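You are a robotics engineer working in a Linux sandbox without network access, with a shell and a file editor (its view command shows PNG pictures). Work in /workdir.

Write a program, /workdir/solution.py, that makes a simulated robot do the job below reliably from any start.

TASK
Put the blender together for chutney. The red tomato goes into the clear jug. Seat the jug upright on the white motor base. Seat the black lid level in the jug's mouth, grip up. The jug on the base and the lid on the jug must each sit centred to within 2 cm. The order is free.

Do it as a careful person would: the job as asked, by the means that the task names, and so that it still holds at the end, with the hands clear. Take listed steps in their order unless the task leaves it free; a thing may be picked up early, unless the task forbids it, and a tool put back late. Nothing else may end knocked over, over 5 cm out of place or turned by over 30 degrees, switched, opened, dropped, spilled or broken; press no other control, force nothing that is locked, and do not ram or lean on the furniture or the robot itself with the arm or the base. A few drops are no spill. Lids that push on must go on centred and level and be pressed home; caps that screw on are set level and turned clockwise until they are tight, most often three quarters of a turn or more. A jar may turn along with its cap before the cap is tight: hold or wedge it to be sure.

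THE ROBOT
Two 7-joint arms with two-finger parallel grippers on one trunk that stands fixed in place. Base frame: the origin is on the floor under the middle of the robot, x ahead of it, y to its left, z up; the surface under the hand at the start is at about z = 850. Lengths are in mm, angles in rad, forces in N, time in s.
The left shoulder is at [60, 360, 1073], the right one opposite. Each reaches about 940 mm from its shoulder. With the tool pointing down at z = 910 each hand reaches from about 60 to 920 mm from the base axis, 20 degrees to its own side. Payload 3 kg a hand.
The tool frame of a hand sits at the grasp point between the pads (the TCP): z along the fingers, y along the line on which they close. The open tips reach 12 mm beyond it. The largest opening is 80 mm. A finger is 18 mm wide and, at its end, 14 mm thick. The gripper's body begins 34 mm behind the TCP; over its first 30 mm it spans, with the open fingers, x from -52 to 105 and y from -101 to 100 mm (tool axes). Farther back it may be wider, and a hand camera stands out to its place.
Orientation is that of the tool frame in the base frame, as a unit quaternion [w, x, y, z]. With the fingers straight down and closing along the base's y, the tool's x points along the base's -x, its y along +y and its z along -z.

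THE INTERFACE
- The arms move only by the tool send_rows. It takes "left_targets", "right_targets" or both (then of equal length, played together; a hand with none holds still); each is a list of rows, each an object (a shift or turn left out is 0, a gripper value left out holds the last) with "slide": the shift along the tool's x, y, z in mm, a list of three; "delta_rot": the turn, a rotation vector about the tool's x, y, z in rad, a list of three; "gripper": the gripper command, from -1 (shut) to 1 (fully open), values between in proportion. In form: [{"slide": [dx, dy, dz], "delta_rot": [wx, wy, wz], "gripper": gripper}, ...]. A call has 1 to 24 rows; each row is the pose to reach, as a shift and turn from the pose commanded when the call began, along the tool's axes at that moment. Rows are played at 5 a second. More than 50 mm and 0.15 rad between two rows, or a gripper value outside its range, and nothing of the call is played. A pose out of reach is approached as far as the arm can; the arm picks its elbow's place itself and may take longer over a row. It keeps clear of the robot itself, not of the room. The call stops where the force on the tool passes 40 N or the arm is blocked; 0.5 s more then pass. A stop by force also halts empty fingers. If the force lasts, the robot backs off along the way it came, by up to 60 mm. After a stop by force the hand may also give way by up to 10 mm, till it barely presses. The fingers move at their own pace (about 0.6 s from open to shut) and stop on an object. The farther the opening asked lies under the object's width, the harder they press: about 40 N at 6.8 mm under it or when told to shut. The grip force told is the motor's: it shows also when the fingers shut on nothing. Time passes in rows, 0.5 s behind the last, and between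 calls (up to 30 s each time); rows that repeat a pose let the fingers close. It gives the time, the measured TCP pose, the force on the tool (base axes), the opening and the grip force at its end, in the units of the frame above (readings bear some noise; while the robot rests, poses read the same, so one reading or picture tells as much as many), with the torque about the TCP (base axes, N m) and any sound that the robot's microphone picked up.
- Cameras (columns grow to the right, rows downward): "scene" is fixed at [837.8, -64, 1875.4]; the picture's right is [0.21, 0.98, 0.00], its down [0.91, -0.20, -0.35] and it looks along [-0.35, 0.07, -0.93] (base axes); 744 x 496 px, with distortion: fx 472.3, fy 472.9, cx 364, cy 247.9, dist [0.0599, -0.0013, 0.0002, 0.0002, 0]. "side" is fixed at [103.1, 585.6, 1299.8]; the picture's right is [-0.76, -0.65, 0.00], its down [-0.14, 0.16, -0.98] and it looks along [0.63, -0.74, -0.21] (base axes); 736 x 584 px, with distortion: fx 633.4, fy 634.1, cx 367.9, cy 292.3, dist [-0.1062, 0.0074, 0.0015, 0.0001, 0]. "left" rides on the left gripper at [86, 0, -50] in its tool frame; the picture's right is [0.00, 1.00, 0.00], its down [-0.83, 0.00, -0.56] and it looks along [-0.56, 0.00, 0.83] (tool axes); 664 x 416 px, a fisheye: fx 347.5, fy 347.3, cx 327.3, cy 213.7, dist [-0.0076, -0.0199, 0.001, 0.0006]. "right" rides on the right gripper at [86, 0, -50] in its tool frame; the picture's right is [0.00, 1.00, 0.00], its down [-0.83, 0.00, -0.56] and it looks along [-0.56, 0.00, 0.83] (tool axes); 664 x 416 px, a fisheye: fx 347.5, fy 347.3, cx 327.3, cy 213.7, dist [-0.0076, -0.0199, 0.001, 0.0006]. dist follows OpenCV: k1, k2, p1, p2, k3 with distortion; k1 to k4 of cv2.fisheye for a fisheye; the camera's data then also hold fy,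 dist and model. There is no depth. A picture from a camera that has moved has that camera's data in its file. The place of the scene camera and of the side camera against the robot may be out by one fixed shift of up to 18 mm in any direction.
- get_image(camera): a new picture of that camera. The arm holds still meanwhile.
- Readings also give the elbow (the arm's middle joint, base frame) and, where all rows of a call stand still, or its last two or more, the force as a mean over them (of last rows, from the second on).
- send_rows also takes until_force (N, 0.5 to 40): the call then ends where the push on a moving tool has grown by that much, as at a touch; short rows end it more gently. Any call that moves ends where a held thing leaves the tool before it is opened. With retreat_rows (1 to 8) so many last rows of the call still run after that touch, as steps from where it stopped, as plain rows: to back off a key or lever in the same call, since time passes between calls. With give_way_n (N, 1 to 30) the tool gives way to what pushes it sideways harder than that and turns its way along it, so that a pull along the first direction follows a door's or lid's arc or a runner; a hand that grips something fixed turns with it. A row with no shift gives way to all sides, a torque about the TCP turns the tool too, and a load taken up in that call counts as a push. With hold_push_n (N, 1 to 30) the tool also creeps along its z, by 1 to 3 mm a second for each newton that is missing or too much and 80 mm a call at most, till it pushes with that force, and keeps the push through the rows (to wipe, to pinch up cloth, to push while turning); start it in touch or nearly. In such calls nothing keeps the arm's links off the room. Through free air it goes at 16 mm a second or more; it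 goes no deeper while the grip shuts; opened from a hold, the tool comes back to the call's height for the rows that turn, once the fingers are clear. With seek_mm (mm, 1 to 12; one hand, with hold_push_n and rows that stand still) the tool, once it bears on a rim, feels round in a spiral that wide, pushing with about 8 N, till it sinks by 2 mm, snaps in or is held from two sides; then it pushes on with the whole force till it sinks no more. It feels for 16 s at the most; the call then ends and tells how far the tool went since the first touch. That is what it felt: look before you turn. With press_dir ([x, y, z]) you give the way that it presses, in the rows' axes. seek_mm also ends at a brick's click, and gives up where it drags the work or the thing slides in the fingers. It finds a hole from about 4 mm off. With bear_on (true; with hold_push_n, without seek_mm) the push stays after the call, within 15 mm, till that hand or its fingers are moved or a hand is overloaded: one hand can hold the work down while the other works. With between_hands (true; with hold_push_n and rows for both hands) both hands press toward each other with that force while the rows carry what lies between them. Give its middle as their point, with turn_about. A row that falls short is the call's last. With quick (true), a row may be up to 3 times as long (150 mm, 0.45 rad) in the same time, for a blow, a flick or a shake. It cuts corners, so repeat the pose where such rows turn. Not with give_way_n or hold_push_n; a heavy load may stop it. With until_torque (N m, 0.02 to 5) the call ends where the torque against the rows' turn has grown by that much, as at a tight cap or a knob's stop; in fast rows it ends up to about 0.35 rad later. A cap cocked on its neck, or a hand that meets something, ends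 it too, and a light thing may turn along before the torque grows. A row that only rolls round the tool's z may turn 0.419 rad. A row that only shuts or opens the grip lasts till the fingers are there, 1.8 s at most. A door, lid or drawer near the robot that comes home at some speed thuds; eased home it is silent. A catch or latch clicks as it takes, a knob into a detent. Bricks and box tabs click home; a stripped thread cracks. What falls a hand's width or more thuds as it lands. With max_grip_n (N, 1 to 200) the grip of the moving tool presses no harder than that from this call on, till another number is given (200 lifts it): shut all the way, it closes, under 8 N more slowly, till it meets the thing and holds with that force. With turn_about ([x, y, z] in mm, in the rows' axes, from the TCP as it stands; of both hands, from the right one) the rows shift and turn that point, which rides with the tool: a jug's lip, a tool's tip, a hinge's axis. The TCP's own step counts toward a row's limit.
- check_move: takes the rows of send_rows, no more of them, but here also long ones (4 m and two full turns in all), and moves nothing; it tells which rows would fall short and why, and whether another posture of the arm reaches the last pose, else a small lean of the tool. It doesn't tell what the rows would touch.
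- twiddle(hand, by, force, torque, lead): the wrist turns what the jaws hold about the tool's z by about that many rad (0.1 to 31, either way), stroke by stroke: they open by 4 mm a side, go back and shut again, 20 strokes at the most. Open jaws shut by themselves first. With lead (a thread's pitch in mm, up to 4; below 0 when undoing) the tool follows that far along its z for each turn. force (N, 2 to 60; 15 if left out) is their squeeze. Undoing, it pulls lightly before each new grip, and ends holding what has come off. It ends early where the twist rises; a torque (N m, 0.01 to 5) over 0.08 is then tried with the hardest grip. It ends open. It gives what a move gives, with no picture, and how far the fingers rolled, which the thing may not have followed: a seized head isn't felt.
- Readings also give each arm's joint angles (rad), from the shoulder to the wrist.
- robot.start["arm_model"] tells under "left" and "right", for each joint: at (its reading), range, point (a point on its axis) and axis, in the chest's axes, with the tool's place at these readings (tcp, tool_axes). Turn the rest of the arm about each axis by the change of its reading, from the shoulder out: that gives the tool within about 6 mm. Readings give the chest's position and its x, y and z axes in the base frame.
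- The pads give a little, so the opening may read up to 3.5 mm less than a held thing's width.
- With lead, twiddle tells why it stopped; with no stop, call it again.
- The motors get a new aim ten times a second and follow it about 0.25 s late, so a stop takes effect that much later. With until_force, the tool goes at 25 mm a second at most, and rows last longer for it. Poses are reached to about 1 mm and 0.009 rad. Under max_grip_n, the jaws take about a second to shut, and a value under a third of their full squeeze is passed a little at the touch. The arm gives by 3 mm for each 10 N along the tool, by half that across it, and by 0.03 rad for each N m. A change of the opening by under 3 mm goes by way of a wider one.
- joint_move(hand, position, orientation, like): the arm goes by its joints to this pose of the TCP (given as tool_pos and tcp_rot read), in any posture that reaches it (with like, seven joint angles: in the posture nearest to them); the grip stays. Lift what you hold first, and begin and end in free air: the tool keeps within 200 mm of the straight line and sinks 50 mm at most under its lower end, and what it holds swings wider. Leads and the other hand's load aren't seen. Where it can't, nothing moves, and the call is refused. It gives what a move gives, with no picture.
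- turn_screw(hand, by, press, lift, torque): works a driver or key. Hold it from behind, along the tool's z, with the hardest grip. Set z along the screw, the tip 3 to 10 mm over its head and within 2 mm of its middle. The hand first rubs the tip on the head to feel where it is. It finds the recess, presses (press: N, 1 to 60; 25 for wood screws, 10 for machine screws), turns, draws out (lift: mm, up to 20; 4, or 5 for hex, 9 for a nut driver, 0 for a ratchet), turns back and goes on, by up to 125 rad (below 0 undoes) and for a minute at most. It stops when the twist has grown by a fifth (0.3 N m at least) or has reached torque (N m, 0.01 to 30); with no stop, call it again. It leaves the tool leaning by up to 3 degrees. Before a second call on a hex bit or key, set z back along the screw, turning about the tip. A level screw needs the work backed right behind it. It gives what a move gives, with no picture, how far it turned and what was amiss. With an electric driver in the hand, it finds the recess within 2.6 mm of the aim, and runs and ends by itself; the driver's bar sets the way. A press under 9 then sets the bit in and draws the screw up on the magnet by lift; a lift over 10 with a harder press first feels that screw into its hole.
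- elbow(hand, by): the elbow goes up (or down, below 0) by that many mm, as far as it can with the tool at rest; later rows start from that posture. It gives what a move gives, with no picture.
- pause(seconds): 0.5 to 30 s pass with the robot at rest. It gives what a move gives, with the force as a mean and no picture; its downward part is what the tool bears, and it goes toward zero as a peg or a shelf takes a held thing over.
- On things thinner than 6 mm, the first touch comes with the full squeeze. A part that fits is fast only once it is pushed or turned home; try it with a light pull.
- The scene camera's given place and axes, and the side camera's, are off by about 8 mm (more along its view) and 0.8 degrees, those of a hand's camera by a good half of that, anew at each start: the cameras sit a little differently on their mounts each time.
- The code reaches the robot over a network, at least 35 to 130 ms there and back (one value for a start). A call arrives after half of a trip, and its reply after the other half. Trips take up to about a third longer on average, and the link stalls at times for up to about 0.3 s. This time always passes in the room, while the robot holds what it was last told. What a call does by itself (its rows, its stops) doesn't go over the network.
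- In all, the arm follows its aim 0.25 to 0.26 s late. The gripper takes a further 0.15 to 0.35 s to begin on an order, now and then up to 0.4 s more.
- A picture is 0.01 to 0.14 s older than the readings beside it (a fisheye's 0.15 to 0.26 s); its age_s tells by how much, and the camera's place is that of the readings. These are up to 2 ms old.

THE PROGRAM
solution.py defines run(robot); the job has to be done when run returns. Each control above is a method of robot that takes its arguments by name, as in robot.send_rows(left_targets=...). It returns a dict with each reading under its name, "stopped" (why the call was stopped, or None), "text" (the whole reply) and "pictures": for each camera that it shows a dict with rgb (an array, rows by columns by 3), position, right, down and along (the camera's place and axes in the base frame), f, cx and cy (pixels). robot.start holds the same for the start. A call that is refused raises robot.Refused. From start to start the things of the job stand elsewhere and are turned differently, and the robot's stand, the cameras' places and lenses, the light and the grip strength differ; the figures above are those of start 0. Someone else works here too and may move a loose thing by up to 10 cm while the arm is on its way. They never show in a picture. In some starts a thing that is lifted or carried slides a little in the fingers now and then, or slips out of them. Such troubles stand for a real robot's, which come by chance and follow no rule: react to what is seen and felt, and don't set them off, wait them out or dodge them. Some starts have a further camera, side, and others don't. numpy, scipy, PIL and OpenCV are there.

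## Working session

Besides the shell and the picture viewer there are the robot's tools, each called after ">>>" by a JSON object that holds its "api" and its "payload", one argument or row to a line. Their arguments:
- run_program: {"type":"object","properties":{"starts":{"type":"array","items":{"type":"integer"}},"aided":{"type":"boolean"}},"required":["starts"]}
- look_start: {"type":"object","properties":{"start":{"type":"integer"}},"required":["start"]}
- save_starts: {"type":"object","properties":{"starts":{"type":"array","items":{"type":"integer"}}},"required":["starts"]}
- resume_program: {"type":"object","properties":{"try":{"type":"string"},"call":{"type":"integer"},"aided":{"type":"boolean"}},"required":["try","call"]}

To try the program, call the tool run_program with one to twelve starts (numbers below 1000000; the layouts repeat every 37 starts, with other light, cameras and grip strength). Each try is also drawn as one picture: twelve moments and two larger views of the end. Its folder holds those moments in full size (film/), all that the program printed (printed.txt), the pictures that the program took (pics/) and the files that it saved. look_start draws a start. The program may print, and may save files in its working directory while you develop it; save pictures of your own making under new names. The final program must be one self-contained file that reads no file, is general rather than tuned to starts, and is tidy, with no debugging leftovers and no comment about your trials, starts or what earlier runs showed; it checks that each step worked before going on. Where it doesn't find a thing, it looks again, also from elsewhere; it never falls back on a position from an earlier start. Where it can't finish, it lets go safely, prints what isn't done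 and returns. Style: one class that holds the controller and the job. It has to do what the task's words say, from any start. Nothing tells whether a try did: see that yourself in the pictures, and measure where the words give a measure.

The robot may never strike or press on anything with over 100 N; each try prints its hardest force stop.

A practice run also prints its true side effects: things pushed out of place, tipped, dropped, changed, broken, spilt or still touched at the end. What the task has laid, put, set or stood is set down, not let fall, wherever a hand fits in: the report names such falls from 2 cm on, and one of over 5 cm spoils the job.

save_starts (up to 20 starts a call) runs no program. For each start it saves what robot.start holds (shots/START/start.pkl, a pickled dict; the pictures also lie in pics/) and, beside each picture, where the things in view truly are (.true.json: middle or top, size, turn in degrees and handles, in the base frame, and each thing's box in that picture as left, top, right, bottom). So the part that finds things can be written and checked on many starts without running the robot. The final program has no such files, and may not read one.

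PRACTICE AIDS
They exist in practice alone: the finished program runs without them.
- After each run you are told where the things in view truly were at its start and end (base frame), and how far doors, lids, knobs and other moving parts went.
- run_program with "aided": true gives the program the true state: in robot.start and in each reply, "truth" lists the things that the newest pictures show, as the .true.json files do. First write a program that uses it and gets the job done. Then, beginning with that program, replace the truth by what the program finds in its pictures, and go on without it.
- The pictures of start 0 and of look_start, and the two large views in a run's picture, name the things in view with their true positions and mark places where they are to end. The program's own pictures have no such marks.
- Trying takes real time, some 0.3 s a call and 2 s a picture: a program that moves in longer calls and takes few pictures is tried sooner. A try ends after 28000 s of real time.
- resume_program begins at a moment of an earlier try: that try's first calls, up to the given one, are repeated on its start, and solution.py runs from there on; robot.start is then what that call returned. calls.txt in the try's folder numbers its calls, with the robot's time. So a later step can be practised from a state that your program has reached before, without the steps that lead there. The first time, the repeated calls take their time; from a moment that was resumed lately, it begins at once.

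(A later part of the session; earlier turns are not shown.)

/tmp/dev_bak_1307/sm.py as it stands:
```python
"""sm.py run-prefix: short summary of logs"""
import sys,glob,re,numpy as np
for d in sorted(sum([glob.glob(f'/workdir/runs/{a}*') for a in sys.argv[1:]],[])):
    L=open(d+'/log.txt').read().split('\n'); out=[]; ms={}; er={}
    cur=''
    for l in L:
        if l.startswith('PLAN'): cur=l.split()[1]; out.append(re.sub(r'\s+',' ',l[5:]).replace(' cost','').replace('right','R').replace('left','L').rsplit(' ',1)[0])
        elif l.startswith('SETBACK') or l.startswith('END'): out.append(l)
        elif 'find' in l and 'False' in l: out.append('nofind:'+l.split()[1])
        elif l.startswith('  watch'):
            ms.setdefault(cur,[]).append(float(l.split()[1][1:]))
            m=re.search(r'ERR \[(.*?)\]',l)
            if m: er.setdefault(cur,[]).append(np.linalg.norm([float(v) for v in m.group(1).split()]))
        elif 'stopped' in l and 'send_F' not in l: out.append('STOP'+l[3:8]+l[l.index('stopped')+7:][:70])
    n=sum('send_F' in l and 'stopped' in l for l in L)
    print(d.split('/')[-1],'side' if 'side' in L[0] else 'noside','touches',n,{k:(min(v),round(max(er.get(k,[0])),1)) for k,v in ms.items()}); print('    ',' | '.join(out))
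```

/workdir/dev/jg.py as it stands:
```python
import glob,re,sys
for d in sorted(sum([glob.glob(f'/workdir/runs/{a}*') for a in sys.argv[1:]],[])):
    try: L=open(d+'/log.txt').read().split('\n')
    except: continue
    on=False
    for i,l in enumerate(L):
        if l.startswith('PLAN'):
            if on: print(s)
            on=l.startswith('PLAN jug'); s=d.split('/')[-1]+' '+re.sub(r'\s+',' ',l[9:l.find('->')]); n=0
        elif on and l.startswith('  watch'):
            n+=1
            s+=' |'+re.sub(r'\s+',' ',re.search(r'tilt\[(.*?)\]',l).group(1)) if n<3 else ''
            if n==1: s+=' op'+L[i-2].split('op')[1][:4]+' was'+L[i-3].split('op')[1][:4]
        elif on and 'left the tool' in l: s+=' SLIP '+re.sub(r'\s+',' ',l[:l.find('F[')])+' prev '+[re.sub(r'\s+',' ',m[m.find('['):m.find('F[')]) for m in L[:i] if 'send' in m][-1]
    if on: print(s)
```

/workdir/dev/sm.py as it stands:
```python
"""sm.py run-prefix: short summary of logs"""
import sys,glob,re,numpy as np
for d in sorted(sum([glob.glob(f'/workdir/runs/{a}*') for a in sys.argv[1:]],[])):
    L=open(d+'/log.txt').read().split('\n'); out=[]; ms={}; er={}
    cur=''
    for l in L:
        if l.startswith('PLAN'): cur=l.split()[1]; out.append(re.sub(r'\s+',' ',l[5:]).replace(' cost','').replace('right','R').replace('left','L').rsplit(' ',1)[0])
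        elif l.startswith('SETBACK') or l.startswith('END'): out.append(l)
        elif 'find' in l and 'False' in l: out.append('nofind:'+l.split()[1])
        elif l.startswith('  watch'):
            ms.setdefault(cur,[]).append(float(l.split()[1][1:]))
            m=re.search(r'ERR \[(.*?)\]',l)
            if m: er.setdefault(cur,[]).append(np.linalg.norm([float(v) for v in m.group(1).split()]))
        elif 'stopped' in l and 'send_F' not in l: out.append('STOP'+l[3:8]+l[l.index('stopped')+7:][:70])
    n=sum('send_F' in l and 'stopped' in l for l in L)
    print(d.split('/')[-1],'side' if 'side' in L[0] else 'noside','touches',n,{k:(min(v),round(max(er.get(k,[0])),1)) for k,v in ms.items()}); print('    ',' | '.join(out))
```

```bash
cd /workdir/dev; export OMP_NUM_THREADS=1; nproc; python t27.py $(seq 0 33) 35 36 2>&1 | cut -c1-230
```

```text
1
0: park [0.0, 0.0] | tomato l c0.9 [195.   0.]>[195.   0.]  | jug r c0.3 [-0. 35.]>[20. 35.] h19 | lid r c0.7 [345.  35.]>[345.  35.] 
1: park [0.0, 0.0] | tomato l c0.6 [270.  15.]>[230.   0.]  | jug r c1.2 [335.  35.]>[335.  35.] h0 | lid r c1.7 [ 0. 49.]>[ 0. 49.] 
2: park [0.0, 0.0] | tomato l c0.1 [150.   0.]>[150.   0.]  | jug r c0.3 [-26.  42.]>[-6. 42.] h19 | lid r c0.8 [345.  35.]>[365.  35.] 
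3: park [0.0, 0.0] | tomato l c0.1 [120.   0.]>[120.   0.]  | jug r c0.3 [-27.  35.]>[-7. 35.] h19 | lid r c0.7 [345.  35.]>[345.  35.] 
4: park [0.0, 0.0] | tomato l c0.1 [165.   0.]>[165.   0.]  | jug r c0.3 [334.  42.]>[354.  42.] h19 | lid r c1.2 [315.  42.]>[355.  42.] 
5: park [0.0, 0.0] | tomato l c0.1 [165.   0.]>[165.   0.]  | jug r c0.3 [-25.  42.]>[-5. 42.] h20 | lid r c1.1 [345.  42.]>[345.  42.] 
6: park [0.0, 0.0] | tomato l c0.1 [165.   0.]>[165.   0.]  | jug r c0.3 [-26.  35.]>[-6. 35.] h19 | lid r c0.7 [315.  35.]>[335.  35.] 
7: park [0.0, 0.1] | tomato l c0.1 [135.   0.]>[135.   0.]  | jug r c0.3 [-26.  35.]>[-6. 35.] h19 | lid r c0.3 [ 0. 25.]>[ 0. 25.] 
8: park [0.0, 0.1] | tomato l c0.1 [165.   0.]>[165.   0.]  | jug r c0.3 [-26.  35.]>[-6. 35.] h19 | lid r c0.3 [345.  25.]>[345.  25.] 
9: park [0.0, 0.0] | tomato l c0.1 [195.   0.]>[195.   0.]  | jug r c0.3 [-26.  35.]>[-6. 35.] h20 | lid r c0.7 [345.  35.]>[345.  35.] 
10: park [0.0, 0.0] | tomato l c0.1 [165.   0.]>[165.   0.]  | jug r c0.3 [-26.  35.]>[-6. 35.] h20 | lid r c0.7 [330.  35.]>[350.  35.] 
11: park [0.0, 0.0] | tomato l c0.1 [165.   0.]>[165.   0.]  | jug r c0.4 [-25.  42.]>[15. 42.] h40 | lid r c1.3 [330.  42.]>[370.  42.] 
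12: park [0.0, 0.0]
   tomato l c3.7 [225.  49.]>[225.   0.] swing: gap100 oth384 h282 hand35 arm5 sl116 q4_143 route: gap18 oth193 h20 hand100 arm24 sl66 q4_145 | jug r c0.3 [-1. 35.]>[19. 35.] h19 | lid r c0.7 [ 0. 35.]>[ 0. 35.] 
13: park [0.0, 0.0] | tomato l c0.1 [165.   0.]>[165.   0.]  | jug r c0.3 [ 1. 35.]>[21. 35.] h20 | lid r c1.2 [345.  42.]>[365.  42.] 
14: park [0.0, 0.0] | tomato l c0.1 [165.   0.]>[165.   0.]  | jug r c0.5 [ 0. 35.]>[20. 35.] h20 | lid r c0.3 [ 0. 25.]>[ 0. 25.] 
15: park [0.0, 0.0] | tomato l c0.7 [165.   0.]>[165.   0.]  | jug r c0.9 [309.  49.]>[349.  49.] h40
   lid r c3.2 [330.  58.]>[370.  58.] swing: gap100 oth323 h302 hand-7 arm4 sl93 q4_190 route: gap48 oth324 h17 hand19 arm14 sl67 q4_83
16: park [0.0, 0.0]
   tomato l c2.0 [255.  35.]>[235.   0.] swing: gap98 oth371 h303 hand34 arm3 sl83 q4_190 route: gap20 oth228 h39 hand82 arm8 sl57 q4_172 | jug r c0.5 [ 0. 25.]>[20. 25.] h20 | lid r c0.7 [345.  35.]>[345.  35.] 
17: park [0.0, 0.0] | tomato l c0.1 [135.   0.]>[135.   0.]  | jug r c0.3 [-26.  35.]>[-6. 35.] h19 | lid r c0.7 [345.  35.]>[345.  35.] 
18: park [0.0, 0.1] | tomato r c0.7 [165.   0.]>[165.   0.]  | jug r c0.4 [-70.  35.]>[-50.  35.] h-24
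   lid r c4.0 [225.  58.]>[225.  58.] swing: gap100 oth468 h292 hand210 arm30 sl86 q4_191 route: gap26 oth474 h17 hand20 arm9 sl25 q4_192
19: park [0.0, 0.0] | tomato l c0.1 [150.   0.]>[150.   0.]  | jug r c0.5 [-26.  49.]>[14. 49.] h39
   lid r c2.2 [345.  54.]>[365.  54.] swing: gap100 oth362 h285 hand-2 arm-3 sl61 q4_195 route: gap50 oth364 h18 hand9 arm-1 sl44 q4_95
20: park [0.0, 0.0]
   tomato l c3.6 [225.  49.]>[225.   0.] swing: gap100 oth434 h282 hand31 arm6 sl103 q4_113 route: gap19 oth228 h20 hand44 arm9 sl77 q4_115 | jug r c0.5 [334.  35.]>[354.  35.] h20 | lid r c1.7 [345.  49.]>[365.  49.] 
21: park [0.0, 0.1] | tomato l c0.4 [195.  15.]>[195.   0.]  | jug r c0.6 [386.  35.]>[266.  35.] h-119 | lid r c0.2 [345.  15.]>[345.  15.] 
22: park [0.0, 0.0] | tomato l c0.1 [165.   0.]>[165.   0.]  | jug r c0.3 [-26.  35.]>[-6. 35.] h19 | lid r c0.7 [345.  35.]>[345.  35.] 
23: park [0.0, 0.0] | tomato l c1.6 [225.  25.]>[225.   0.]  | jug r c0.8 [309.  25.]>[329.  25.] h20 | lid r c0.7 [ 0. 35.]>[ 0. 35.] 
24: park [0.0, 0.0] | tomato l c0.1 [165.   0.]>[165.   0.]  | jug r c0.3 [-26.  35.]>[-6. 35.] h19 | lid r c0.7 [345.  35.]>[345.  35.] 
25: park [0.0, 0.0] | tomato l c0.1 [165.   0.]>[165.   0.]  | jug r c0.4 [-25.  35.]>[15. 35.] h40 | lid r c1.3 [345.  42.]>[365.  42.] 
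26: park [0.0, 0.0] | tomato l c1.4 [210.   0.]>[210.   0.]  | jug r c0.3 [334.  42.]>[354.  42.] h19 | lid r c1.1 [345.  42.]>[345.  42.] 
27: park [0.0, 0.1] | tomato r c0.4 [165.  15.]>[165.   0.]  | jug r c0.2 [-70.  35.]>[-70.  35.] h-44
   lid r c8.8 [105.   0.]>[105.   0.] swing: gap100 oth408 h253 hand60 arm56 sl80 q4_190 route: gap18 oth383 h66 hand19 arm45 sl6 q4_182
28: park [0.0, 0.0] | tomato l c0.1 [165.   0.]>[165.   0.]  | jug r c0.4 [335.  42.]>[355.  42.] h20 | lid r c0.7 [ 0. 35.]>[ 0. 35.] 
29: park [0.0, 0.0] | tomato l c0.1 [165.   0.]>[165.   0.]  | jug r c0.3 [-25.  42.]>[15. 42.] h40 | lid r c1.2 [345.  42.]>[365.  42.] 
30: park [0.0, 0.0] | tomato l c1.7 [285.  25.]>[245.   0.]  | jug r c0.3 [-26.  42.]>[-6. 42.] h19 | lid r c0.3 [330.  25.]>[330.  25.] 
31: park [0.0, 0.0]
   tomato l c2.1 [210.  15.]>[210.   0.] swing: gap100 oth402 h290 hand30 arm5 sl90 q4_101 route: gap13 oth230 h63 hand132 arm48 sl92 q4_103 | jug r c0.4 [-0. 35.]>[20. 35.] h19 | lid r c0.7 [345.  35.]>[345.  35.] 
32: park [0.0, 0.0] | tomato l c0.4 [210.  15.]>[210.   0.]  | jug r c0.5 [-0. 25.]>[20. 25.] h19 | lid r c0.7 [ 0. 35.]>[ 0. 35.] 
33: park [0.0, 0.0] | tomato l c0.1 [180.   0.]>[180.   0.]  | jug r c0.6 [308.  35.]>[328.  35.] h19 | lid r c0.7 [330.  35.]>[330.  35.] 
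35: park [0.0, 0.0] | tomato l c0.4 [195.  15.]>[195.   0.]  | jug r c0.3 [334.  42.]>[354.  42.] h19 | lid r c1.1 [ 0. 42.]>[ 0. 42.] 
36: park [0.0, 0.1] | tomato r c0.5 [255.  15.]>[255.   0.]  | jug r c0.2 [-71.  35.]>[-51.  35.] h-24 | lid r c1.6 [150.  25.]>[150.  25.] 
```

>>> {"api": "run_program", "payload": {
  "starts": [19,12,73,14,15,18,27,35,7,31,21,36],
  "aided": true
}}

```text
start 19: the program ran to its end; ended at 232 s after 123 calls; force stops 0; side effects: none; picture: runs/024_start19/film.png
truly, at the start (base frame, mm): tomato middle [698.0, 184.0, 876.0]; blender jug top [674.0, -15.0, 872.0], turned 0.0 degrees; blender jug middle [699.0, -15.0, 953.0], turned 0.0 degrees; blender's base top [930.0, -216.0, 1000.0], turned 6.0 degrees; blender lid middle [569.0, -270.0, 869.0], turned -180.0 degrees; blender jug's rim top [674.0, -15.0, 1055.0], turned 90.0 degrees
truly, at the end (base frame, mm): tomato middle [929.0, -215.0, 1048.0]; blender jug top [930.0, -217.0, 1022.0], turned 39.0 degrees; blender jug middle [949.0, -201.0, 1103.0], turned 39.0 degrees; blender's base top [930.0, -216.0, 1000.0], turned 6.0 degrees; blender lid middle [928.0, -218.0, 1212.0], turned -140.0 degrees; blender jug's rim top [930.0, -217.0, 1205.0], turned 129.0 degrees
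truly, parts that move: kettle lid turns from 0 (shut) to 82 (open) degrees: -0 at the start, -0 to -0 on the way, -0 at the end; kettle switch turns from 0 (shut) to 14 (open) degrees: 0 at the start, 0 to 0 on the way, 0 at the end; kitchen scale tare button slides from 0 (shut) to 2 (open) mm: -0 at the start, -0 to -0 on the way, -0 at the end; timer dial turns from 0 (shut) to 355 (open) degrees: 0 at the start, 0 to 0 on the way, 0 at the end; blender speed dial turns from 0 (shut) to 120 (open) degrees: 0 at the start, 0 to 0 on the way, 0 at the end; blender drive turns from 0 (shut) to 180 (open) degrees: -4.9 at the start, -4.9 to -4.9 on the way, -4.9 at the end
The blender is put together.

start 12: the program ran to its end; ended at 224 s after 112 calls; force stops 0; side effects: none; picture: runs/024_start12/film.png
truly, at the start (base frame, mm): tomato middle [592.0, 143.0, 876.0]; blender jug top [559.0, 18.0, 872.0], turned 0.0 degrees; blender jug middle [584.0, 18.0, 953.0], turned 0.0 degrees; blender's base top [840.0, -137.0, 1000.0], turned -59.0 degrees; blender lid middle [595.0, -191.0, 869.0], turned -66.0 degrees; blender jug's rim top [559.0, 18.0, 1055.0], turned 90.0 degrees; blender drive middle [840.0, -137.0, 996.0], turned to -0.0 degrees (shut 0.0, open 180.0); kettle lid middle [901.0, 135.0, 1065.0], turned to -0.0 degrees (shut 0.0, open 82.0); kitchen scale tare button middle [594.0, 345.0, 869.0], slid to -0.0 (shut 0.0, open 2.0); blender plug middle [1038.0, -320.0, 1160.0], turned -90.0 degrees; blender speed dial middle [792.0, -58.0, 935.0], turned to 0.0 degrees (shut 0.0, open 120.0); blender cord middle [928.0, -298.0, 973.0]; blender middle [840.0, -137.0, 925.0], turned -149.0 degrees
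truly, at the end (base frame, mm): tomato middle [850.0, -122.0, 1052.0]; blender jug top [840.0, -137.0, 1022.0], turned 15.0 degrees; blender jug middle [864.0, -131.0, 1103.0], turned 15.0 degrees; blender's base top [840.0, -137.0, 1000.0], turned -59.0 degrees; blender lid middle [839.0, -135.0, 1212.0], turned -57.0 degrees; blender jug's rim top [840.0, -137.0, 1205.0], turned 105.0 degrees
truly, parts that move: blender drive turns from 0 (shut) to 180 (open) degrees: -0 at the start, -0 to -0 on the way, 0 at the end; kettle lid turns from 0 (shut) to 82 (open) degrees: -0 at the start, -0 to -0 on the way, -0 at the end; kitchen scale tare button slides from 0 (shut) to 2 (open) mm: -0 at the start, -0 to -0 on the way, -0 at the end; blender speed dial turns from 0 (shut) to 120 (open) degrees: 0 at the start, 0 to 0 on the way, 0 at the end; kettle switch turns from 0 (shut) to 14 (open) degrees: 0 at the start, 0 to 0 on the way, 0 at the end; timer dial turns from 0 (shut) to 355 (open) degrees: 0 at the start, 0 to 0 on the way, 0 at the end
The blender is put together.

start 73: the program ran to its end; ended at 246 s after 126 calls; force stops 0; side effects: none; picture: runs/024_start73/film.png
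truly, at the start (base frame, mm): tomato middle [679.0, -292.0, 876.0]; blender jug top [540.0, -408.0, 872.0], turned -45.0 degrees; blender jug middle [557.0, -426.0, 953.0], turned -45.0 degrees; blender's base top [420.0, -721.0, 1000.0], turned 67.0 degrees; blender lid middle [288.0, -527.0, 869.0], turned -15.0 degrees; blender jug's rim top [540.0, -408.0, 1055.0], turned 45.0 degrees; blender drive middle [420.0, -721.0, 996.0], turned to -0.1 degrees (shut 0.0, open 180.0); kettle lid middle [767.0, -506.0, 1065.0], turned to -0.0 degrees (shut 0.0, open 82.0)
truly, at the end (base frame, mm): tomato middle [423.0, -723.0, 1048.0]; blender jug top [419.0, -721.0, 1022.0], turned -20.0 degrees; blender jug middle [443.0, -729.0, 1103.0], turned -20.0 degrees; blender's base top [420.0, -721.0, 1000.0], turned 67.0 degrees; blender lid middle [421.0, -720.0, 1212.0], turned -13.0 degrees; blender jug's rim top [419.0, -721.0, 1205.0], turned 70.0 degrees; kettle lid middle [767.0, -506.0, 1065.0], turned to -0.0 degrees (shut 0.0, open 82.0)
truly, parts that move: blender drive turns from 0 (shut) to 180 (open) degrees: -0.1 at the start, -0.1 to -0.1 on the way, -0.1 at the end; kettle lid turns from 0 (shut) to 82 (open) degrees: -0 at the start, -0 to -0 on the way, -0 at the end; blender speed dial turns from 0 (shut) to 120 (open) degrees: 0 at the start, 0 to 0 on the way, 0 at the end; kitchen scale tare button slides from 0 (shut) to 2 (open) mm: -0 at the start, -0 to -0 on the way, -0 at the end; kettle switch turns from 0 (shut) to 14 (open) degrees: 0 at the start, 0 to 0 on the way, 0 at the end; timer dial turns from 0 (shut) to 355 (open) degrees: 0 at the start, 0 to 0 on the way, 0 at the end
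Setback: the lid is no longer where it was.
The blender is put together.

start 14: the program ran to its end; ended at 212 s after 112 calls; force stops 0; side effects: none; picture: runs/024_start14/film.png
truly, at the start (base frame, mm): tomato middle [531.0, 214.0, 876.0]; blender jug top [609.0, 39.0, 872.0], turned 0.0 degrees; blender jug middle [634.0, 39.0, 953.0], turned 0.0 degrees; blender's base top [819.0, -249.0, 1000.0], turned -32.0 degrees; blender lid middle [611.0, -221.0, 869.0], turned -86.0 degrees; blender jug's rim top [609.0, 39.0, 1055.0], turned 90.0 degrees
truly, at the end (base frame, mm): tomato middle [819.0, -248.0, 1048.0]; blender jug top [819.0, -250.0, 1022.0], turned 18.0 degrees; blender jug middle [843.0, -242.0, 1103.0], turned 18.0 degrees; blender's base top [819.0, -249.0, 1000.0], turned -32.0 degrees; blender lid middle [819.0, -253.0, 1212.0], turned -85.0 degrees; blender jug's rim top [819.0, -250.0, 1205.0], turned 108.0 degrees
truly, parts that move: kitchen scale tare button slides from 0 (shut) to 2 (open) mm: -0 at the start, -0 to -0 on the way, -0 at the end; kettle lid turns from 0 (shut) to 82 (open) degrees: -0 at the start, -0 to -0 on the way, -0 at the end; kettle switch turns from 0 (shut) to 14 (open) degrees: 0 at the start, 0 to 0 on the way, 0 at the end; timer dial turns from 0 (shut) to 355 (open) degrees: 0 at the start, 0 to 0 on the way, 0 at the end; blender speed dial turns from 0 (shut) to 120 (open) degrees: 0 at the start, 0 to 0 on the way, 0 at the end; blender drive turns from 0 (shut) to 180 (open) degrees: -0 at the start, -0 to -0 on the way, -0 at the end
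The blender is put together.

start 15: the program ran to its end; ended at 220 s after 112 calls; force stops 0; side effects: none; picture: runs/024_start15/film.png
truly, at the start (base frame, mm): tomato middle [782.0, 219.0, 876.0]; blender jug top [723.0, 11.0, 872.0], turned 0.0 degrees; blender jug middle [748.0, 11.0, 953.0], turned 0.0 degrees; blender's base top [938.0, -194.0, 1000.0], turned -98.0 degrees; blender lid middle [655.0, -269.0, 869.0], turned -102.0 degrees; blender jug's rim top [723.0, 11.0, 1055.0], turned 90.0 degrees
truly, at the end (base frame, mm): tomato middle [939.0, -188.0, 1048.0]; blender jug top [938.0, -194.0, 1022.0], turned 37.0 degrees; blender jug middle [958.0, -178.0, 1103.0], turned 37.0 degrees; blender's base top [938.0, -194.0, 1000.0], turned -98.0 degrees; blender lid middle [938.0, -193.0, 1212.0], turned -4.0 degrees; blender jug's rim top [938.0, -194.0, 1205.0], turned 127.0 degrees
truly, parts that move: kettle lid turns from 0 (shut) to 82 (open) degrees: -0 at the start, -0 to -0 on the way, -0 at the end; kettle switch turns from 0 (shut) to 14 (open) degrees: 0 at the start, 0 to 0 on the way, 0 at the end; timer dial turns from 0 (shut) to 355 (open) degrees: 0 at the start, 0 to 0 on the way, 0 at the end; kitchen scale tare button slides from 0 (shut) to 2 (open) mm: -0 at the start, -0 to -0 on the way, -0 at the end; blender speed dial turns from 0 (shut) to 120 (open) degrees: 0 at the start, 0 to 0 on the way, 0 at the end; blender drive turns from 0 (shut) to 180 (open) degrees: -0 at the start, -0 to -0 on the way, -0 at the end
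The blender is put together.

start 18: the program ran to its end; ended at 211 s after 104 calls; force stops 0; side effects: none; picture: runs/024_start18/film.png
truly, at the start (base frame, mm): tomato middle [697.0, -339.0, 876.0]; blender jug top [422.0, -387.0, 872.0], turned -45.0 degrees; blender jug middle [439.0, -405.0, 953.0], turned -45.0 degrees; blender's base top [393.0, -697.0, 1000.0], turned -28.0 degrees; blender lid middle [287.0, -525.0, 869.0], turned 137.0 degrees; blender jug's rim top [422.0, -387.0, 1055.0], turned 45.0 degrees; blender drive middle [393.0, -697.0, 996.0], turned to -0.0 degrees (shut 0.0, open 180.0); blender plug middle [543.0, -925.0, 1160.0], turned -135.0 degrees
truly, at the end (base frame, mm): tomato middle [400.0, -699.0, 1048.0]; blender jug top [393.0, -696.0, 1022.0], turned -36.0 degrees; blender jug middle [413.0, -711.0, 1103.0], turned -36.0 degrees; blender's base top [393.0, -697.0, 1000.0], turned -28.0 degrees; blender lid middle [394.0, -697.0, 1212.0], turned 137.0 degrees; blender jug's rim top [393.0, -696.0, 1205.0], turned 54.0 degrees; kettle lid middle [767.0, -506.0, 1065.0], turned to -0.0 degrees (shut 0.0, open 82.0)
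truly, parts that move: blender drive turns from 0 (shut) to 180 (open) degrees: -0 at the start, -0 to -0 on the way, -0 at the end; kettle lid turns from 0 (shut) to 82 (open) degrees: -0 at the start, -0 to -0 on the way, -0 at the end; kettle switch turns from 0 (shut) to 14 (open) degrees: 0 at the start, 0 to 0 on the way, 0 at the end; kitchen scale tare button slides from 0 (shut) to 2 (open) mm: -0 at the start, -0 to -0 on the way, -0 at the end; timer dial turns from 0 (shut) to 355 (open) degrees: 0 at the start, 0 to 0 on the way, 0 at the end; blender speed dial turns from 0 (shut) to 120 (open) degrees: 0 at the start, 0 to 0 on the way, 0 at the end
The blender is put together.

start 27: the program ran to its end; ended at 210 s after 106 calls; force stops 0; side effects: none; picture: runs/024_start27/film.png
truly, at the start (base frame, mm): tomato middle [640.0, -359.0, 876.0]; blender jug top [454.0, -431.0, 872.0], turned -45.0 degrees; blender jug middle [472.0, -449.0, 953.0], turned -45.0 degrees; blender's base top [417.0, -677.0, 1000.0], turned -51.0 degrees; blender lid middle [283.0, -551.0, 869.0], turned -45.0 degrees; blender jug's rim top [454.0, -431.0, 1055.0], turned 45.0 degrees; blender drive middle [417.0, -677.0, 996.0], turned to -0.0 degrees (shut 0.0, open 180.0); blender speed dial middle [358.0, -605.0, 935.0], turned to 0.0 degrees (shut 0.0, open 120.0)
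truly, at the end (base frame, mm): tomato middle [417.0, -676.0, 1048.0]; blender jug top [417.0, -676.0, 1022.0], turned -38.0 degrees; blender jug middle [437.0, -692.0, 1103.0], turned -38.0 degrees; blender's base top [417.0, -677.0, 1000.0], turned -51.0 degrees; blender lid middle [417.0, -677.0, 1212.0], turned -45.0 degrees; kettle lid middle [767.0, -506.0, 1065.0], turned to -0.0 degrees (shut 0.0, open 82.0)
truly, parts that move: blender drive turns from 0 (shut) to 180 (open) degrees: -0 at the start, -0 to -0 on the way, -0 at the end; blender speed dial turns from 0 (shut) to 120 (open) degrees: 0 at the start, 0 to 0 on the way, 0 at the end; kettle lid turns from 0 (shut) to 82 (open) degrees: -0 at the start, -0 to -0 on the way, -0 at the end; kettle switch turns from 0 (shut) to 14 (open) degrees: 0 at the start, 0 to 0 on the way, 0 at the end; kitchen scale tare button slides from 0 (shut) to 2 (open) mm: -0 at the start, -0 to -0 on the way, -0 at the end; timer dial turns from 0 (shut) to 355 (open) degrees: 0 at the start, 0 to 0 on the way, 0 at the end
The blender is put together.

start 35: the program ran to its end; ended at 228 s after 121 calls; force stops 0; side effects: none; picture: runs/024_start35/film.png
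truly, at the start (base frame, mm): tomato middle [651.0, 260.0, 876.0]; blender jug top [572.0, 95.0, 872.0], turned 0.0 degrees; blender jug middle [597.0, 95.0, 953.0], turned 0.0 degrees; blender's base top [872.0, -160.0, 1000.0], turned -95.0 degrees; blender lid middle [635.0, -94.0, 869.0], turned -24.0 degrees; blender jug's rim top [572.0, 95.0, 1055.0], turned 90.0 degrees
truly, at the end (base frame, mm): tomato middle [875.0, -162.0, 1048.0]; blender jug top [872.0, -160.0, 1022.0], turned 15.0 degrees; blender jug middle [897.0, -153.0, 1103.0], turned 15.0 degrees; blender's base top [872.0, -160.0, 1000.0], turned -95.0 degrees; blender lid middle [871.0, -158.0, 1212.0], turned -9.0 degrees; blender jug's rim top [872.0, -160.0, 1205.0], turned 105.0 degrees
truly, parts that move: kettle lid turns from 0 (shut) to 82 (open) degrees: -0 at the start, -0 to -0 on the way, -0 at the end; kitchen scale tare button slides from 0 (shut) to 2 (open) mm: -0 at the start, -0 to -0 on the way, -0 at the end; kettle switch turns from 0 (shut) to 14 (open) degrees: 0 at the start, 0 to 0 on the way, 0 at the end; timer dial turns from 0 (shut) to 355 (open) degrees: 0 at the start, 0 to 0 on the way, 0 at the end; blender speed dial turns from 0 (shut) to 120 (open) degrees: 0 at the start, 0 to 0 on the way, 0 at the end; blender drive turns from 0 (shut) to 180 (open) degrees: -0 at the start, -0 to -0 on the way, -0 at the end
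The blender is put together.

start 7: the program ran to its end; ended at 205 s after 109 calls; force stops 0; side effects: none; picture: runs/024_start7/film.png
truly, at the start (base frame, mm): tomato middle [550.0, 128.0, 876.0]; blender jug top [586.0, -25.0, 872.0], turned 0.0 degrees; blender jug middle [611.0, -25.0, 953.0], turned 0.0 degrees; blender's base top [817.0, -246.0, 1000.0], turned -30.0 degrees; blender lid middle [573.0, -270.0, 869.0], turned -155.0 degrees; blender jug's rim top [586.0, -25.0, 1055.0], turned 90.0 degrees; kettle lid middle [901.0, 135.0, 1065.0], turned to -0.0 degrees (shut 0.0, open 82.0); kettle switch middle [803.0, 83.0, 888.0], turned to 0.0 degrees (shut 0.0, open 14.0)
truly, at the end (base frame, mm): tomato middle [819.0, -248.0, 1048.0]; blender jug top [817.0, -246.0, 1022.0], turned 22.0 degrees; blender jug middle [840.0, -236.0, 1103.0], turned 22.0 degrees; blender's base top [817.0, -246.0, 1000.0], turned -30.0 degrees; blender lid middle [817.0, -245.0, 1212.0], turned -155.0 degrees; blender jug's rim top [817.0, -246.0, 1205.0], turned 112.0 degrees
truly, parts that move: kettle lid turns from 0 (shut) to 82 (open) degrees: -0 at the start, -0 to -0 on the way, -0 at the end; kettle switch turns from 0 (shut) to 14 (open) degrees: 0 at the start, 0 to 0 on the way, 0 at the end; kitchen scale tare button slides from 0 (shut) to 2 (open) mm: -0 at the start, -0 to -0 on the way, -0 at the end; blender speed dial turns from 0 (shut) to 120 (open) degrees: 0 at the start, 0 to 0 on the way, 0 at the end; timer dial turns from 0 (shut) to 355 (open) degrees: 0 at the start, 0 to 0 on the way, 0 at the end; blender drive turns from 0 (shut) to 180 (open) degrees: -0 at the start, -0 to -0 on the way,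 -0 at the end
The blender is put together.

start 31: the program ran to its end; ended at 217 s after 106 calls; force stops 0; side effects: none; picture: runs/024_start31/film.png
truly, at the start (base frame, mm): tomato middle [709.0, 196.0, 876.0]; blender jug top [671.0, 51.0, 872.0], turned 0.0 degrees; blender jug middle [696.0, 51.0, 953.0], turned 0.0 degrees; blender's base top [835.0, -223.0, 1000.0], turned -106.0 degrees; blender lid middle [573.0, -138.0, 869.0], turned 26.0 degrees; blender jug's rim top [671.0, 51.0, 1055.0], turned 90.0 degrees; blender drive middle [835.0, -223.0, 996.0], turned to 0.6 degrees (shut 0.0, open 180.0); kettle lid middle [901.0, 135.0, 1065.0], turned to -0.0 degrees (shut 0.0, open 82.0)
truly, at the end (base frame, mm): tomato middle [838.0, -220.0, 1048.0]; blender jug top [835.0, -222.0, 1022.0], turned -97.0 degrees; blender jug middle [833.0, -247.0, 1103.0], turned -97.0 degrees; blender's base top [835.0, -223.0, 1000.0], turned -105.0 degrees; blender lid middle [835.0, -223.0, 1212.0], turned 26.0 degrees; blender jug's rim top [835.0, -222.0, 1205.0], turned -7.0 degrees
truly, parts that move: blender drive turns from 0 (shut) to 180 (open) degrees: 0.6 at the start, 0.6 to 0.6 on the way, 0.6 at the end; kettle lid turns from 0 (shut) to 82 (open) degrees: -0 at the start, -0 to -0 on the way, -0 at the end; kettle switch turns from 0 (shut) to 14 (open) degrees: 0 at the start, 0 to 0 on the way, 0 at the end; kitchen scale tare button slides from 0 (shut) to 2 (open) mm: -0 at the start, -0 to -0 on the way, -0 at the end; timer dial turns from 0 (shut) to 355 (open) degrees: 0 at the start, 0 to 0 on the way, 0 at the end; blender speed dial turns from 0 (shut) to 120 (open) degrees: 0 at the start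, 0 to 0 on the way, 0 at the end
The blender is put together.

start 21: the program ran to its end; ended at 203 s after 104 calls; force stops 0; side effects: none; picture: runs/024_start21/film.png
truly, at the start (base frame, mm): tomato middle [691.0, 199.0, 876.0]; blender jug top [575.0, 57.0, 872.0], turned 0.0 degrees; blender jug middle [600.0, 57.0, 953.0], turned 0.0 degrees; blender's base top [775.0, -273.0, 1000.0], turned 97.0 degrees; blender lid middle [564.0, -142.0, 869.0], turned -111.0 degrees; blender jug's rim top [575.0, 57.0, 1055.0], turned 90.0 degrees; blender drive middle [775.0, -273.0, 996.0], turned to -0.1 degrees (shut 0.0, open 180.0)
truly, at the end (base frame, mm): tomato middle [775.0, -276.0, 1048.0]; blender jug top [775.0, -273.0, 1022.0], turned -4.0 degrees; blender jug middle [800.0, -275.0, 1103.0], turned -4.0 degrees; blender's base top [775.0, -273.0, 1000.0], turned 97.0 degrees; blender lid middle [776.0, -274.0, 1212.0], turned -111.0 degrees; blender jug's rim top [775.0, -273.0, 1205.0], turned 86.0 degrees
truly, parts that move: blender drive turns from 0 (shut) to 180 (open) degrees: -0.1 at the start, -0.1 to -0.1 on the way, -0.1 at the end; kettle lid turns from 0 (shut) to 82 (open) degrees: -0 at the start, -0 to -0 on the way, -0 at the end; kettle switch turns from 0 (shut) to 14 (open) degrees: 0 at the start, 0 to 0 on the way, 0 at the end; kitchen scale tare button slides from 0 (shut) to 2 (open) mm: -0 at the start, -0 to -0 on the way, -0 at the end; timer dial turns from 0 (shut) to 355 (open) degrees: 0 at the start, 0 to 0 on the way, 0 at the end; blender speed dial turns from 0 (shut) to 120 (open) degrees: 0 at the start, 0 to 0 on the way, 0 at the end
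The blender is put together.

start 36: the program ran to its end; ended at 210 s after 101 calls; force stops 0; side effects: none; picture: runs/024_start36/film.png
truly, at the start (base frame, mm): tomato middle [679.0, -292.0, 876.0]; blender jug top [540.0, -408.0, 872.0], turned -45.0 degrees; blender jug middle [557.0, -425.0, 953.0], turned -45.0 degrees; blender's base top [420.0, -721.0, 1000.0], turned 67.0 degrees; blender lid middle [288.0, -527.0, 869.0], turned -15.0 degrees; blender jug's rim top [540.0, -408.0, 1055.0], turned 45.0 degrees; blender drive middle [420.0, -721.0, 996.0], turned to -0.1 degrees (shut 0.0, open 180.0); kettle lid middle [767.0, -506.0, 1065.0], turned to -0.0 degrees (shut 0.0, open 82.0)
truly, at the end (base frame, mm): tomato middle [419.0, -726.0, 1048.0]; blender jug top [420.0, -721.0, 1022.0], turned -25.0 degrees; blender jug middle [442.0, -731.0, 1103.0], turned -25.0 degrees; blender's base top [420.0, -721.0, 1000.0], turned 67.0 degrees; blender lid middle [420.0, -724.0, 1212.0], turned 4.0 degrees; blender jug's rim top [420.0, -721.0, 1205.0], turned 65.0 degrees; kettle lid middle [767.0, -506.0, 1065.0], turned to -0.0 degrees (shut 0.0, open 82.0)
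truly, parts that move: blender drive turns from 0 (shut) to 180 (open) degrees: -0.1 at the start, -0.1 to -0.1 on the way, -0.1 at the end; kettle lid turns from 0 (shut) to 82 (open) degrees: -0 at the start, -0 to -0 on the way, -0 at the end; kitchen scale tare button slides from 0 (shut) to 2 (open) mm: -0 at the start, -0 to -0 on the way, -0 at the end; kettle switch turns from 0 (shut) to 14 (open) degrees: 0 at the start, 0 to 0 on the way, 0 at the end; timer dial turns from 0 (shut) to 355 (open) degrees: 0 at the start, 0 to 0 on the way, 0 at the end; blender speed dial turns from 0 (shut) to 120 (open) degrees: 0 at the start, 0 to 0 on the way, 0 at the end
The blender is put together.
```

```bash
cd /workdir/dev; export OMP_NUM_THREADS=1; python jg.py 024; python sm.py 024 | cut -c1-260
```

```text
024_start12 right cost 0.2 [-0.2 35. -2.5]  | 0.2 -4.5 op4.4  was2.7  | 0.3 -1.9
024_start14 right cost 0.3 [-0.6 35. -2.5]  | 0.1 -6.  op4.6  was2.7  | 0.1 -1.5
024_start15 right cost 0.8 [301.9 49. 2.5]  |6.7 2.5 op5.1  was4.7  |0.8 0.3
024_start18 right cost 0.2 [-72.5 35. -2.5]  |-2.3 -0.4 op3.7  was3.7  |-0.1 0.1
024_start19 right cost 0.5 [-25.6 49. -2.5]  |-1.5 -3.4 op3.8  was2.7  |-0.7 -1.5
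024_start21 right cost 0.4 [-5.4 25. -2.5]  |-0.3 -4.7 op4.3  was3.9  |-0. -0.2
024_start27 right cost 0.2 [-75.9 35. -2.5]  |-4.8 -1.7 op4.1  was4.2  |0. 0.2
024_start31 right cost 0.4 [391.4 35. 2.5]  |-2.2 3.2 op4.2  was3.9  |-0. 0.3
024_start35 right cost 0.3 [333.5 42. 2.5]  |1.5 2.9 op3.9  was3.0  |0.6 1. 
024_start36 right cost 0.2 [-70.6 35. -2.5]  |-1.7 -0.4 op3.1  was3.0  |-0.2 -0.3
024_start7 right cost 0.2 [-25.8 35. -2.5]  |-1.3 -2.2 op3.4  was3.0  |-0.2 -0.5
024_start73 right cost 0.2 [-70.3 35. -2.5]  |-3.1 -1.1 op3.9  was2.9  |-1.6 -0.4
024_start12 side touches 4 {'jug': (0.72, np.float64(1.9)), 'lid': (0.93, np.float64(1.2))}
     tomato L 3.6 [225. 49. 0.] -> [225. 0. 0.] | jug R 0.2 [-0.2 35. -2.5] -> [19.8 35. -2.5] | lid R 0.7 [ 0. 35. 0.] -> [ 0. 35. 0.] | END t 224.2 []
024_start14 side touches 4 {'jug': (0.73, np.float64(1.6)), 'lid': (0.95, np.float64(1.4))}
     tomato L 0.1 [165. 0. 0.] -> [165. 0. 0.] | jug R 0.3 [-0.6 35. -2.5] -> [19.4 35. -2.5] | lid R 0.2 [ 0. 25. 0.] -> [ 0. 25. 0.] | END t 211.7 []
024_start15 side touches 4 {'jug': (0.75, np.float64(2.6)), 'lid': (0.88, np.float64(2.2))}
     tomato L 0.7 [195. 0. 0.] -> [195. 0. 0.] | jug R 0.8 [301.9 49. 2.5] -> [341.9 49. 2.5] | lid R 4.3 [270. 58. 0.] -> [370. 58. 0.] | END t 220.1 []
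024_start18 side touches 4 {'jug': (0.71, np.float64(2.4)), 'lid': (0.84, np.float64(2.2))}
     tomato R 0.7 [165. 0. 0.] -> [165. 0. 0.] | jug R 0.2 [-72.5 35. -2.5] -> [-52.5 35. -2.5] | lid R 3.6 [225. 54. 0.] -> [225. 54. 0.] | END t 211.0 []
024_start19 side touches 4 {'jug': (0.78, np.float64(1.3)), 'lid': (0.89, np.float64(1.8))}
     tomato L 0.1 [195. 0. 0.] -> [195. 0. 0.] | jug R 0.5 [-25.6 49. -2.5] -> [14.4 49. -2.5] | lid R 2.7 [330. 54. 0.] -> [370. 54. 0.] | END t 231.9 []
024_start21 side touches 4 {'jug': (0.73, np.float64(2.0)), 'lid': (0.95, np.float64(1.2))}
     tomato L 0.4 [195. 15. 0.] -> [195. 0. 0.] | jug R 0.4 [-5.4 25. -2.5] -> [14.6 25. -2.5] | lid R 0.1 [345. 15. 0.] -> [345. 15. 0.] | END t 202.6 []
024_start27 side touches 4 {'jug': (0.67, np.float64(32.1)), 'lid': (0.93, np.float64(0.7))}
     tomato R 0.5 [165. 15. 0.] -> [165. 0. 0.] | jug R 0.2 [-75.9 35. -2.5] -> [-55.9 35. -2.5] | nofind:base | lid R 8.6 [105. 0. 0.] -> [105. 0. 0.] | END t 209.6 []
024_start31 side touches 4 {'jug': (0.73, np.float64(1.8)), 'lid': (0.91, np.float64(1.2))}
     tomato L 2.1 [210. 15. 0.] -> [210. 0. 0.] | jug R 0.4 [391.4 35. 2.5] -> [291.4 35. 2.5] | lid R 0.7 [345. 35. 0.] -> [345. 35. 0.] | END t 216.6 []
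024_start35 side touches 4 {'jug': (0.78, np.float64(2.1)), 'lid': (0.95, np.float64(1.2))}
     tomato L 0.4 [195. 15. 0.] -> [195. 0. 0.] | jug R 0.3 [333.5 42. 2.5] -> [353.5 42. 2.5] | lid R 1.1 [ 0. 42. 0.] -> [ 0. 42. 0.] | END t 227.7 []
024_start36 side touches 4 {'jug': (0.7, np.float64(1.9)), 'lid': (0.92, np.float64(1.2))}
     tomato R 0.5 [255. 15. 0.] -> [255. 0. 0.] | jug R 0.2 [-70.6 35. -2.5] -> [-50.6 35. -2.5] | lid R 1.5 [165. 35. 0.] -> [185. 35. 0.] | END t 210.2 []
024_start7 side touches 4 {'jug': (0.72, np.float64(2.7)), 'lid': (0.97, np.float64(2.4))}
     tomato L 0.1 [135. 0. 0.] -> [135. 0. 0.] | jug R 0.2 [-25.8 35. -2.5] -> [-5.8 35. -2.5] | lid R 0.2 [ 0. 25. 0.] -> [ 0. 25. 0.] | END t 204.9 []
024_start73 side touches 4 {'jug': (0.73, np.float64(2.3)), 'lid': (0.91, np.float64(1.5))}
     nofind:lid | nofind:lid | tomato R 0.5 [255. 15. 0.] -> [255. 0. 0.] | jug R 0.2 [-70.3 35. -2.5] -> [-50.3 35. -2.5] | lid R 1.4 [165. 35. 0.] -> [185. 35. 0.] | SETBACK the lid is no longer where it was | lid R 0.4 [135. 15. 0.] -> [135. 15. 0.] | END t
```

```bash
cd /workdir/runs; grep -A75 "PLAN jug" 024_start27/log.txt | cut -c1-170; head -30 024_start73/log.txt | cut -c1-170
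```

```text
PLAN jug right cost 0.2 [-75.9  35.   -2.5] -> [-55.9  35.   -2.5] 4.0s
    #30 joint r t79 [ 514.2 -391.4 1257.3] [-75.5  34.9  -2.5] F[-1.0, -0.9, -0.3] op79.4  
    #31 send_ r t81 [ 514.1 -391.5 1256.9] [-76.1  34.9  -2.5] F[1.0, -1.3, 0.3] op43.8  
    #32 pic 8 right
  track base right True m1.00 [ 417.1 -675.8  850.1] tilt[ 0. -0.] ERR [0.1 1.2 0.1] [ 0. -0.]
  track lid right True m0.96 [ 283.8 -551.4  849.9] tilt[0. 0.] ERR [ 0.8 -0.4 -0.1] truetilt 0
  track jug right True m0.85 [ 454.8 -431.2  849.9] tilt[-0. -0.] ERR [ 0.8  0.8 -0.1] [-0. -0.]
    #33 send_ r t83 [ 520.2 -413.  1223.8] [-75.5  34.9  -2.5] F[0.0, 0.8, -0.3] op43.8  
    #34 send_ r t86 [ 519.2 -413.6 1080. ] [-75.7  34.9  -2.5] F[0.5, -1.0, 0.0] op43.8  
    #35 pic 9 right
  track base right False m0.37 
  track lid right True m0.82 [ 283.7 -551.5  850. ] tilt[-0. -0.] ERR [ 0.7 -0.5 -0. ] truetilt 0
  track jug right True m0.90 [ 454.7 -431.5  849.9] tilt[ 0. -0.] ERR [ 0.7  0.5 -0.1] [ 0. -0.]
    #36 send_ r t88 [ 520.  -413.9 1080.1] [-76.3  34.9  -2.5] F[0.3, -0.4, 0.3] op43.8  
    #37 send_F r t92 [ 520.5 -412.8 1037.4] [-76.   35.5  -2.4] F[1.0, -1.2, -0.1] op43.8  
    #38 pic 10 right
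  track base right False m0.00 
  track lid right True m0.71 [ 283.6 -551.6  850. ] tilt[-0. -0.] ERR [ 0.6 -0.6  0. ] truetilt 0
  track jug right True m0.83 [ 454.6 -431.6  849.9] tilt[ 0. -0.] ERR [ 0.6  0.4 -0.1] [ 0. -0.]
    #39 send_ r t94 [ 520.4 -412.8 1037.5] [-75.9  35.5  -2.6] F[-0.9, -0.1, 0.9] op4.2  
    #40 send_ r t96 [ 520.6 -413.7 1067. ] [-75.9  35.2  -2.2] F[-0.1, 0.7, -8.9] op4.1  
    #41 pic 11 right
  watch m0.80 (stay 0.35) [ 472.7 -423.   874.3] tilt[-4.8 -1.7] ERR [-0.3 -0.7  0.2] [0.2 0.1]
    #42 send_ r t98 [ 518.7 -416.6 1067.7] [-75.9  35.9  -7.5] F[0.2, -1.1, -9.1] op4.4  
    #43 pic 12 right
  watch m0.83 (stay 0.82) [ 454.4 -432.5  880.1] tilt[0.  0.2] ERR [ 0.4 -0.5  0.1] [0.  0.2]
    #44 send_ r t103 [ 519.1 -416.3 1219.8] [-75.9  35.9  -7.5] F[0.3, 0.4, -8.0] op4.4  
    #45 send_ r t106 [ 500.4 -516.3 1220. ] [-71.7  35.8  -7.3] F[0.0, -0.7, -8.2] op4.4  
    #46 pic 13 right
  track base right False m0.55 
    #47 pic 14 scene
  track base scene False m0.26 
    #48 pic 15 left
  track base left False m0.00 
    #49 pic 16 side
  track base side False m0.32 
  find base 4 views (array([ 418., -676.,  850.]), False) 1.8s 
    #50 send_ r t113 [ 477.3 -649.5 1219.8] [-65.9  35.8  -7.8] F[-0.1, 1.1, -9.3] op4.4  
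    #51 pic 17 right
  watch m0.67 (stay 0.67) [ 416.8 -675.8 1032. ] tilt[-0.1  0. ] ERR [-0.2  0.2  0. ] [-0.1  0. ]
    #52 send_ r t115 [ 479.  -649.9 1209.9] [-65.9  35.8  -7.8] F[0.2, -0.6, -9.2] op4.4  
    #53 pic 18 right
  watch m0.67 (stay 0.67) [ 418.3 -676.2 1022.1] tilt[-0.1  0. ] ERR [ 1.4 -0.2 -9.9] [-0.4  0. ]
    #54 send_F r t118 [ 478.8 -649.9 1187.4] [-65.9  35.8  -7.8] F[-1.1, 0.0, -6.6] op4.4 stopped in row 13 (right hand): the force on the tool changed by as much as was 
    #55 pause r t120 [ 478.9 -649.9 1187.4] [-65.9  35.8  -7.8] F[-0.2, -0.3, -7.1] op4.4  
    #56 send_ r t121 [ 478.5 -649.6 1187.5] [-65.9  35.8  -7.9] F[2.0, -1.1, 3.3] op4.4  
    #57 pause r t122 [ 478.5 -649.6 1187.5] [-65.9  35.9  -7.8] F[1.6, -1.4, 1.2] op4.4  
    #58 pic 19 right
  watch m0.71 (stay 0.71) [ 417.6 -676.4  999.9] tilt[0.  0.2] ERR [  0.7  -0.4 -32.1] [-0.4  0.2]
    #59 pause r t124 [ 478.5 -649.5 1187.4] [-65.9  35.9  -7.8] F[1.8, -0.7, 2.5] op4.4  
    #60 send_ r t127 [ 478.6 -649.1 1187.4] [-65.9  35.9  -8. ] F[-0.4, 0.2, 0.4] op40.1  
    #61 send_ r t129 [ 477.4 -649.4 1234.8] [-65.9  35.9  -8. ] F[1.1, 0.3, -0.9] op40.1  
    #62 send_ r t131 [ 479.4 -649.8 1285.3] [-65.9  35.9  -8. ] F[-0.6, 0.1, -0.6] op40.1  
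    #63 send_ r t133 [ 479.4 -649.8 1285.2] [-65.9  35.9  -8. ] F[0.6, -0.6, 0.5] op80.0  
    #64 joint r t135 [ 417.6 -629.  1373.5] [-89.8  34.8   0. ] F[-0.1, -0.5, 0.1] op80.0  
    #65 pic 20 right
  track jug right True m0.90 [ 417.1 -677.4  999.7] tilt[-0.   0.2] ERR [ 0.1 -1.4 -0.3] [-0.   0.2]
    #66 joint r t137 [ 416.9 -630.2 1293.2] [-89.9  35.1  -0. ] F[0.0, 0.8, 1.4] op80.0  
    #67 pic 21 right
  track tomato right True m1.00 [ 416.  -675.4 1026.2] tilt[-0.  0.] ERR [0.  0.6 4.2] [-0.  0.]
PLAN lid right cost 8.6 [105.   0.   0.] -> [105.   0.   0.] 4.9s
    #68 joint r t145 [ 283.6 -551.5 1308.6] [105.1  -0.1   0.2] F[-0.6, -0.2, -0.2] op80.0  
    #69 pic 22 right
  track lid right True m1.00 [ 283.4 -551.2  850. ] tilt[-0. -0.] ERR [ 0.4 -0.2 -0. ] truetilt 0
    #70 send_ r t147 [ 283.6 -550.8 1268.9] [104.7   0.4  -0.1] F[0.3, 0.2, 0.5] op80.0  
    #71 send_ r t151 [ 283.6 -552.4  924.9] [105.2  -0.2  -0.1] F[0.5, 0.1, 0.8] op80.0  
    #72 pic 23 right
  track lid right True m0.98 [ 283.2 -551.5  850.1] tilt[-0. -0.] ERR [ 0.2 -0.5  0.1] truetilt 0
    #73 send_ r t153 [ 283.7 -552.4  925. ] [105.2  -0.2  -0.1] F[-0.1, -0.5, 0.8] op80.0  
    #74 send_F r t156 [ 282.9 -551.8  887.3] [104.7  -0.1  -0.1] F[-0.3, -0.9, 0.0] op80.0 stopped in row 15 (right hand): the force on the tool changed by as much as was
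    #75 send_ r t158 [ 282.9 -551.9  888.2] [104.7  -0.1  -0.1] F[-0.8, 0.0, -0.1] op80.0  
    #76 pic 24 right
  track lid right True m0.86 [ 283.2 -551.6  850.1] tilt[ 0. -0.] ERR [ 0.2 -0.6  0.1] truetilt 0
    #77 send_ r t160 [ 282.9 -551.9  888.2] [104.7  -0.1  -0.1] F[0.0, 0.1, 0.2] op51.5  
    #78 send_ r t163 [ 282.3 -552.   918.2] [104.7  -0.1  -0.1] F[0.1, 0.5, 0.0] op51.5  
    #79 pic 25 right
cameras ['scene', 'right', 'left', 'side']
  find base 4 views (array([ 418., -724.,  850.]), True) 4.9s [ 418.7 -720.9  850. ] tilt[-0.  0.] ERR [-1.3  0.1  0. ] [-0.  0.]
  find jug 4 views (array([ 538., -406.,  850.]), True) 6.3s [ 539.6 -406.4  850. ] tilt[0. 0.] ERR [-0.4  1.6  0. ] [0. 0.]
  find lid 4 views (array([ 436., -790.,  850.]), False) 1.8s 
    #1 joint r t8 [ 460.2 -341.8 1319.8] [180.   -0.    0.1] F[0.0, 0.1, 0.5] op80.1  
    #2 joint l t9 [ 460.   342.9 1320.4] [-179.9    0.1   -0. ] F[0.0, 0.3, 0.3] op80.2  
    #3 pic 0 scene
    #4 pic 1 right
    #5 pic 2 left
    #6 pic 3 side
  find lid 6 views (array([ 292., -520.,  850.]), False) 1.3s 
    #7 joint r t13 [ 334.7 -544.8 1219.4] [150.1  34.9  -0.2] F[-0.3, -0.1, 1.3] op80.1  
    #8 pic 4 right
  find lid 6 views (array([ 292., -520.,  850.]), True) 1.1s [ 287.8 -526.2  850. ] tilt[-0.  0.] ERR [-0.2  0.8 -0. ] truetilt 0
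  find tomato 6 views (array([ 676., -292.,  850.]), True) 1.2s [ 676.6 -290.   850.1] tilt[-0.  0.] ERR [-2.4  2.   0.1] [-0.  0.]
  find kettle 6 views (array([ 772., -502.,  850.]), True) 3.4s [ 766.3 -501.8  850. ] tilt[ 0. -0.]
  find timer 6 views (array([ 922., -316.,  850.]), True) 1.1s [ 915.3 -311.3  850.1] tilt[ 0. -0.]
PLAN tomato right cost 0.5 [255.  15.   0.] -> [255.   0.   0.] 4.8s
    #9 joint r t27 [ 678.5 -279.4 1154.8] [-104.8   15.3   -0.2] F[0.6, -0.2, 0.2] op80.1  
    #10 pic 5 right
  track base right False m0.00 
  track jug right True m0.46 [ 537.  -407.6  850. ] tilt[-0.  0.] ERR [-3.   0.4 -0. ] [-0.  0.]
  track lid right False m0.00 
  track tomato right True m1.00 [ 675.  -291.4  850. ] tilt[-0. -0.] ERR [-4.   0.6  0. ] [-0. -0.]
    #11 send_ r t29 [ 674.5 -291.4 1117.5] [-105.    14.7    0.1] F[0.1, 0.2, 1.1] op80.1  
    #12 send_ r t31 [ 674.6 -291.5  945.5] [-105.1   14.8   -0. ] F[-0.5, -0.8, -0.9] op80.1  
    #13 pic 6 right
  track base right False m0.00 
  track jug right False m0.26 
  track lid right False m0.00 
```

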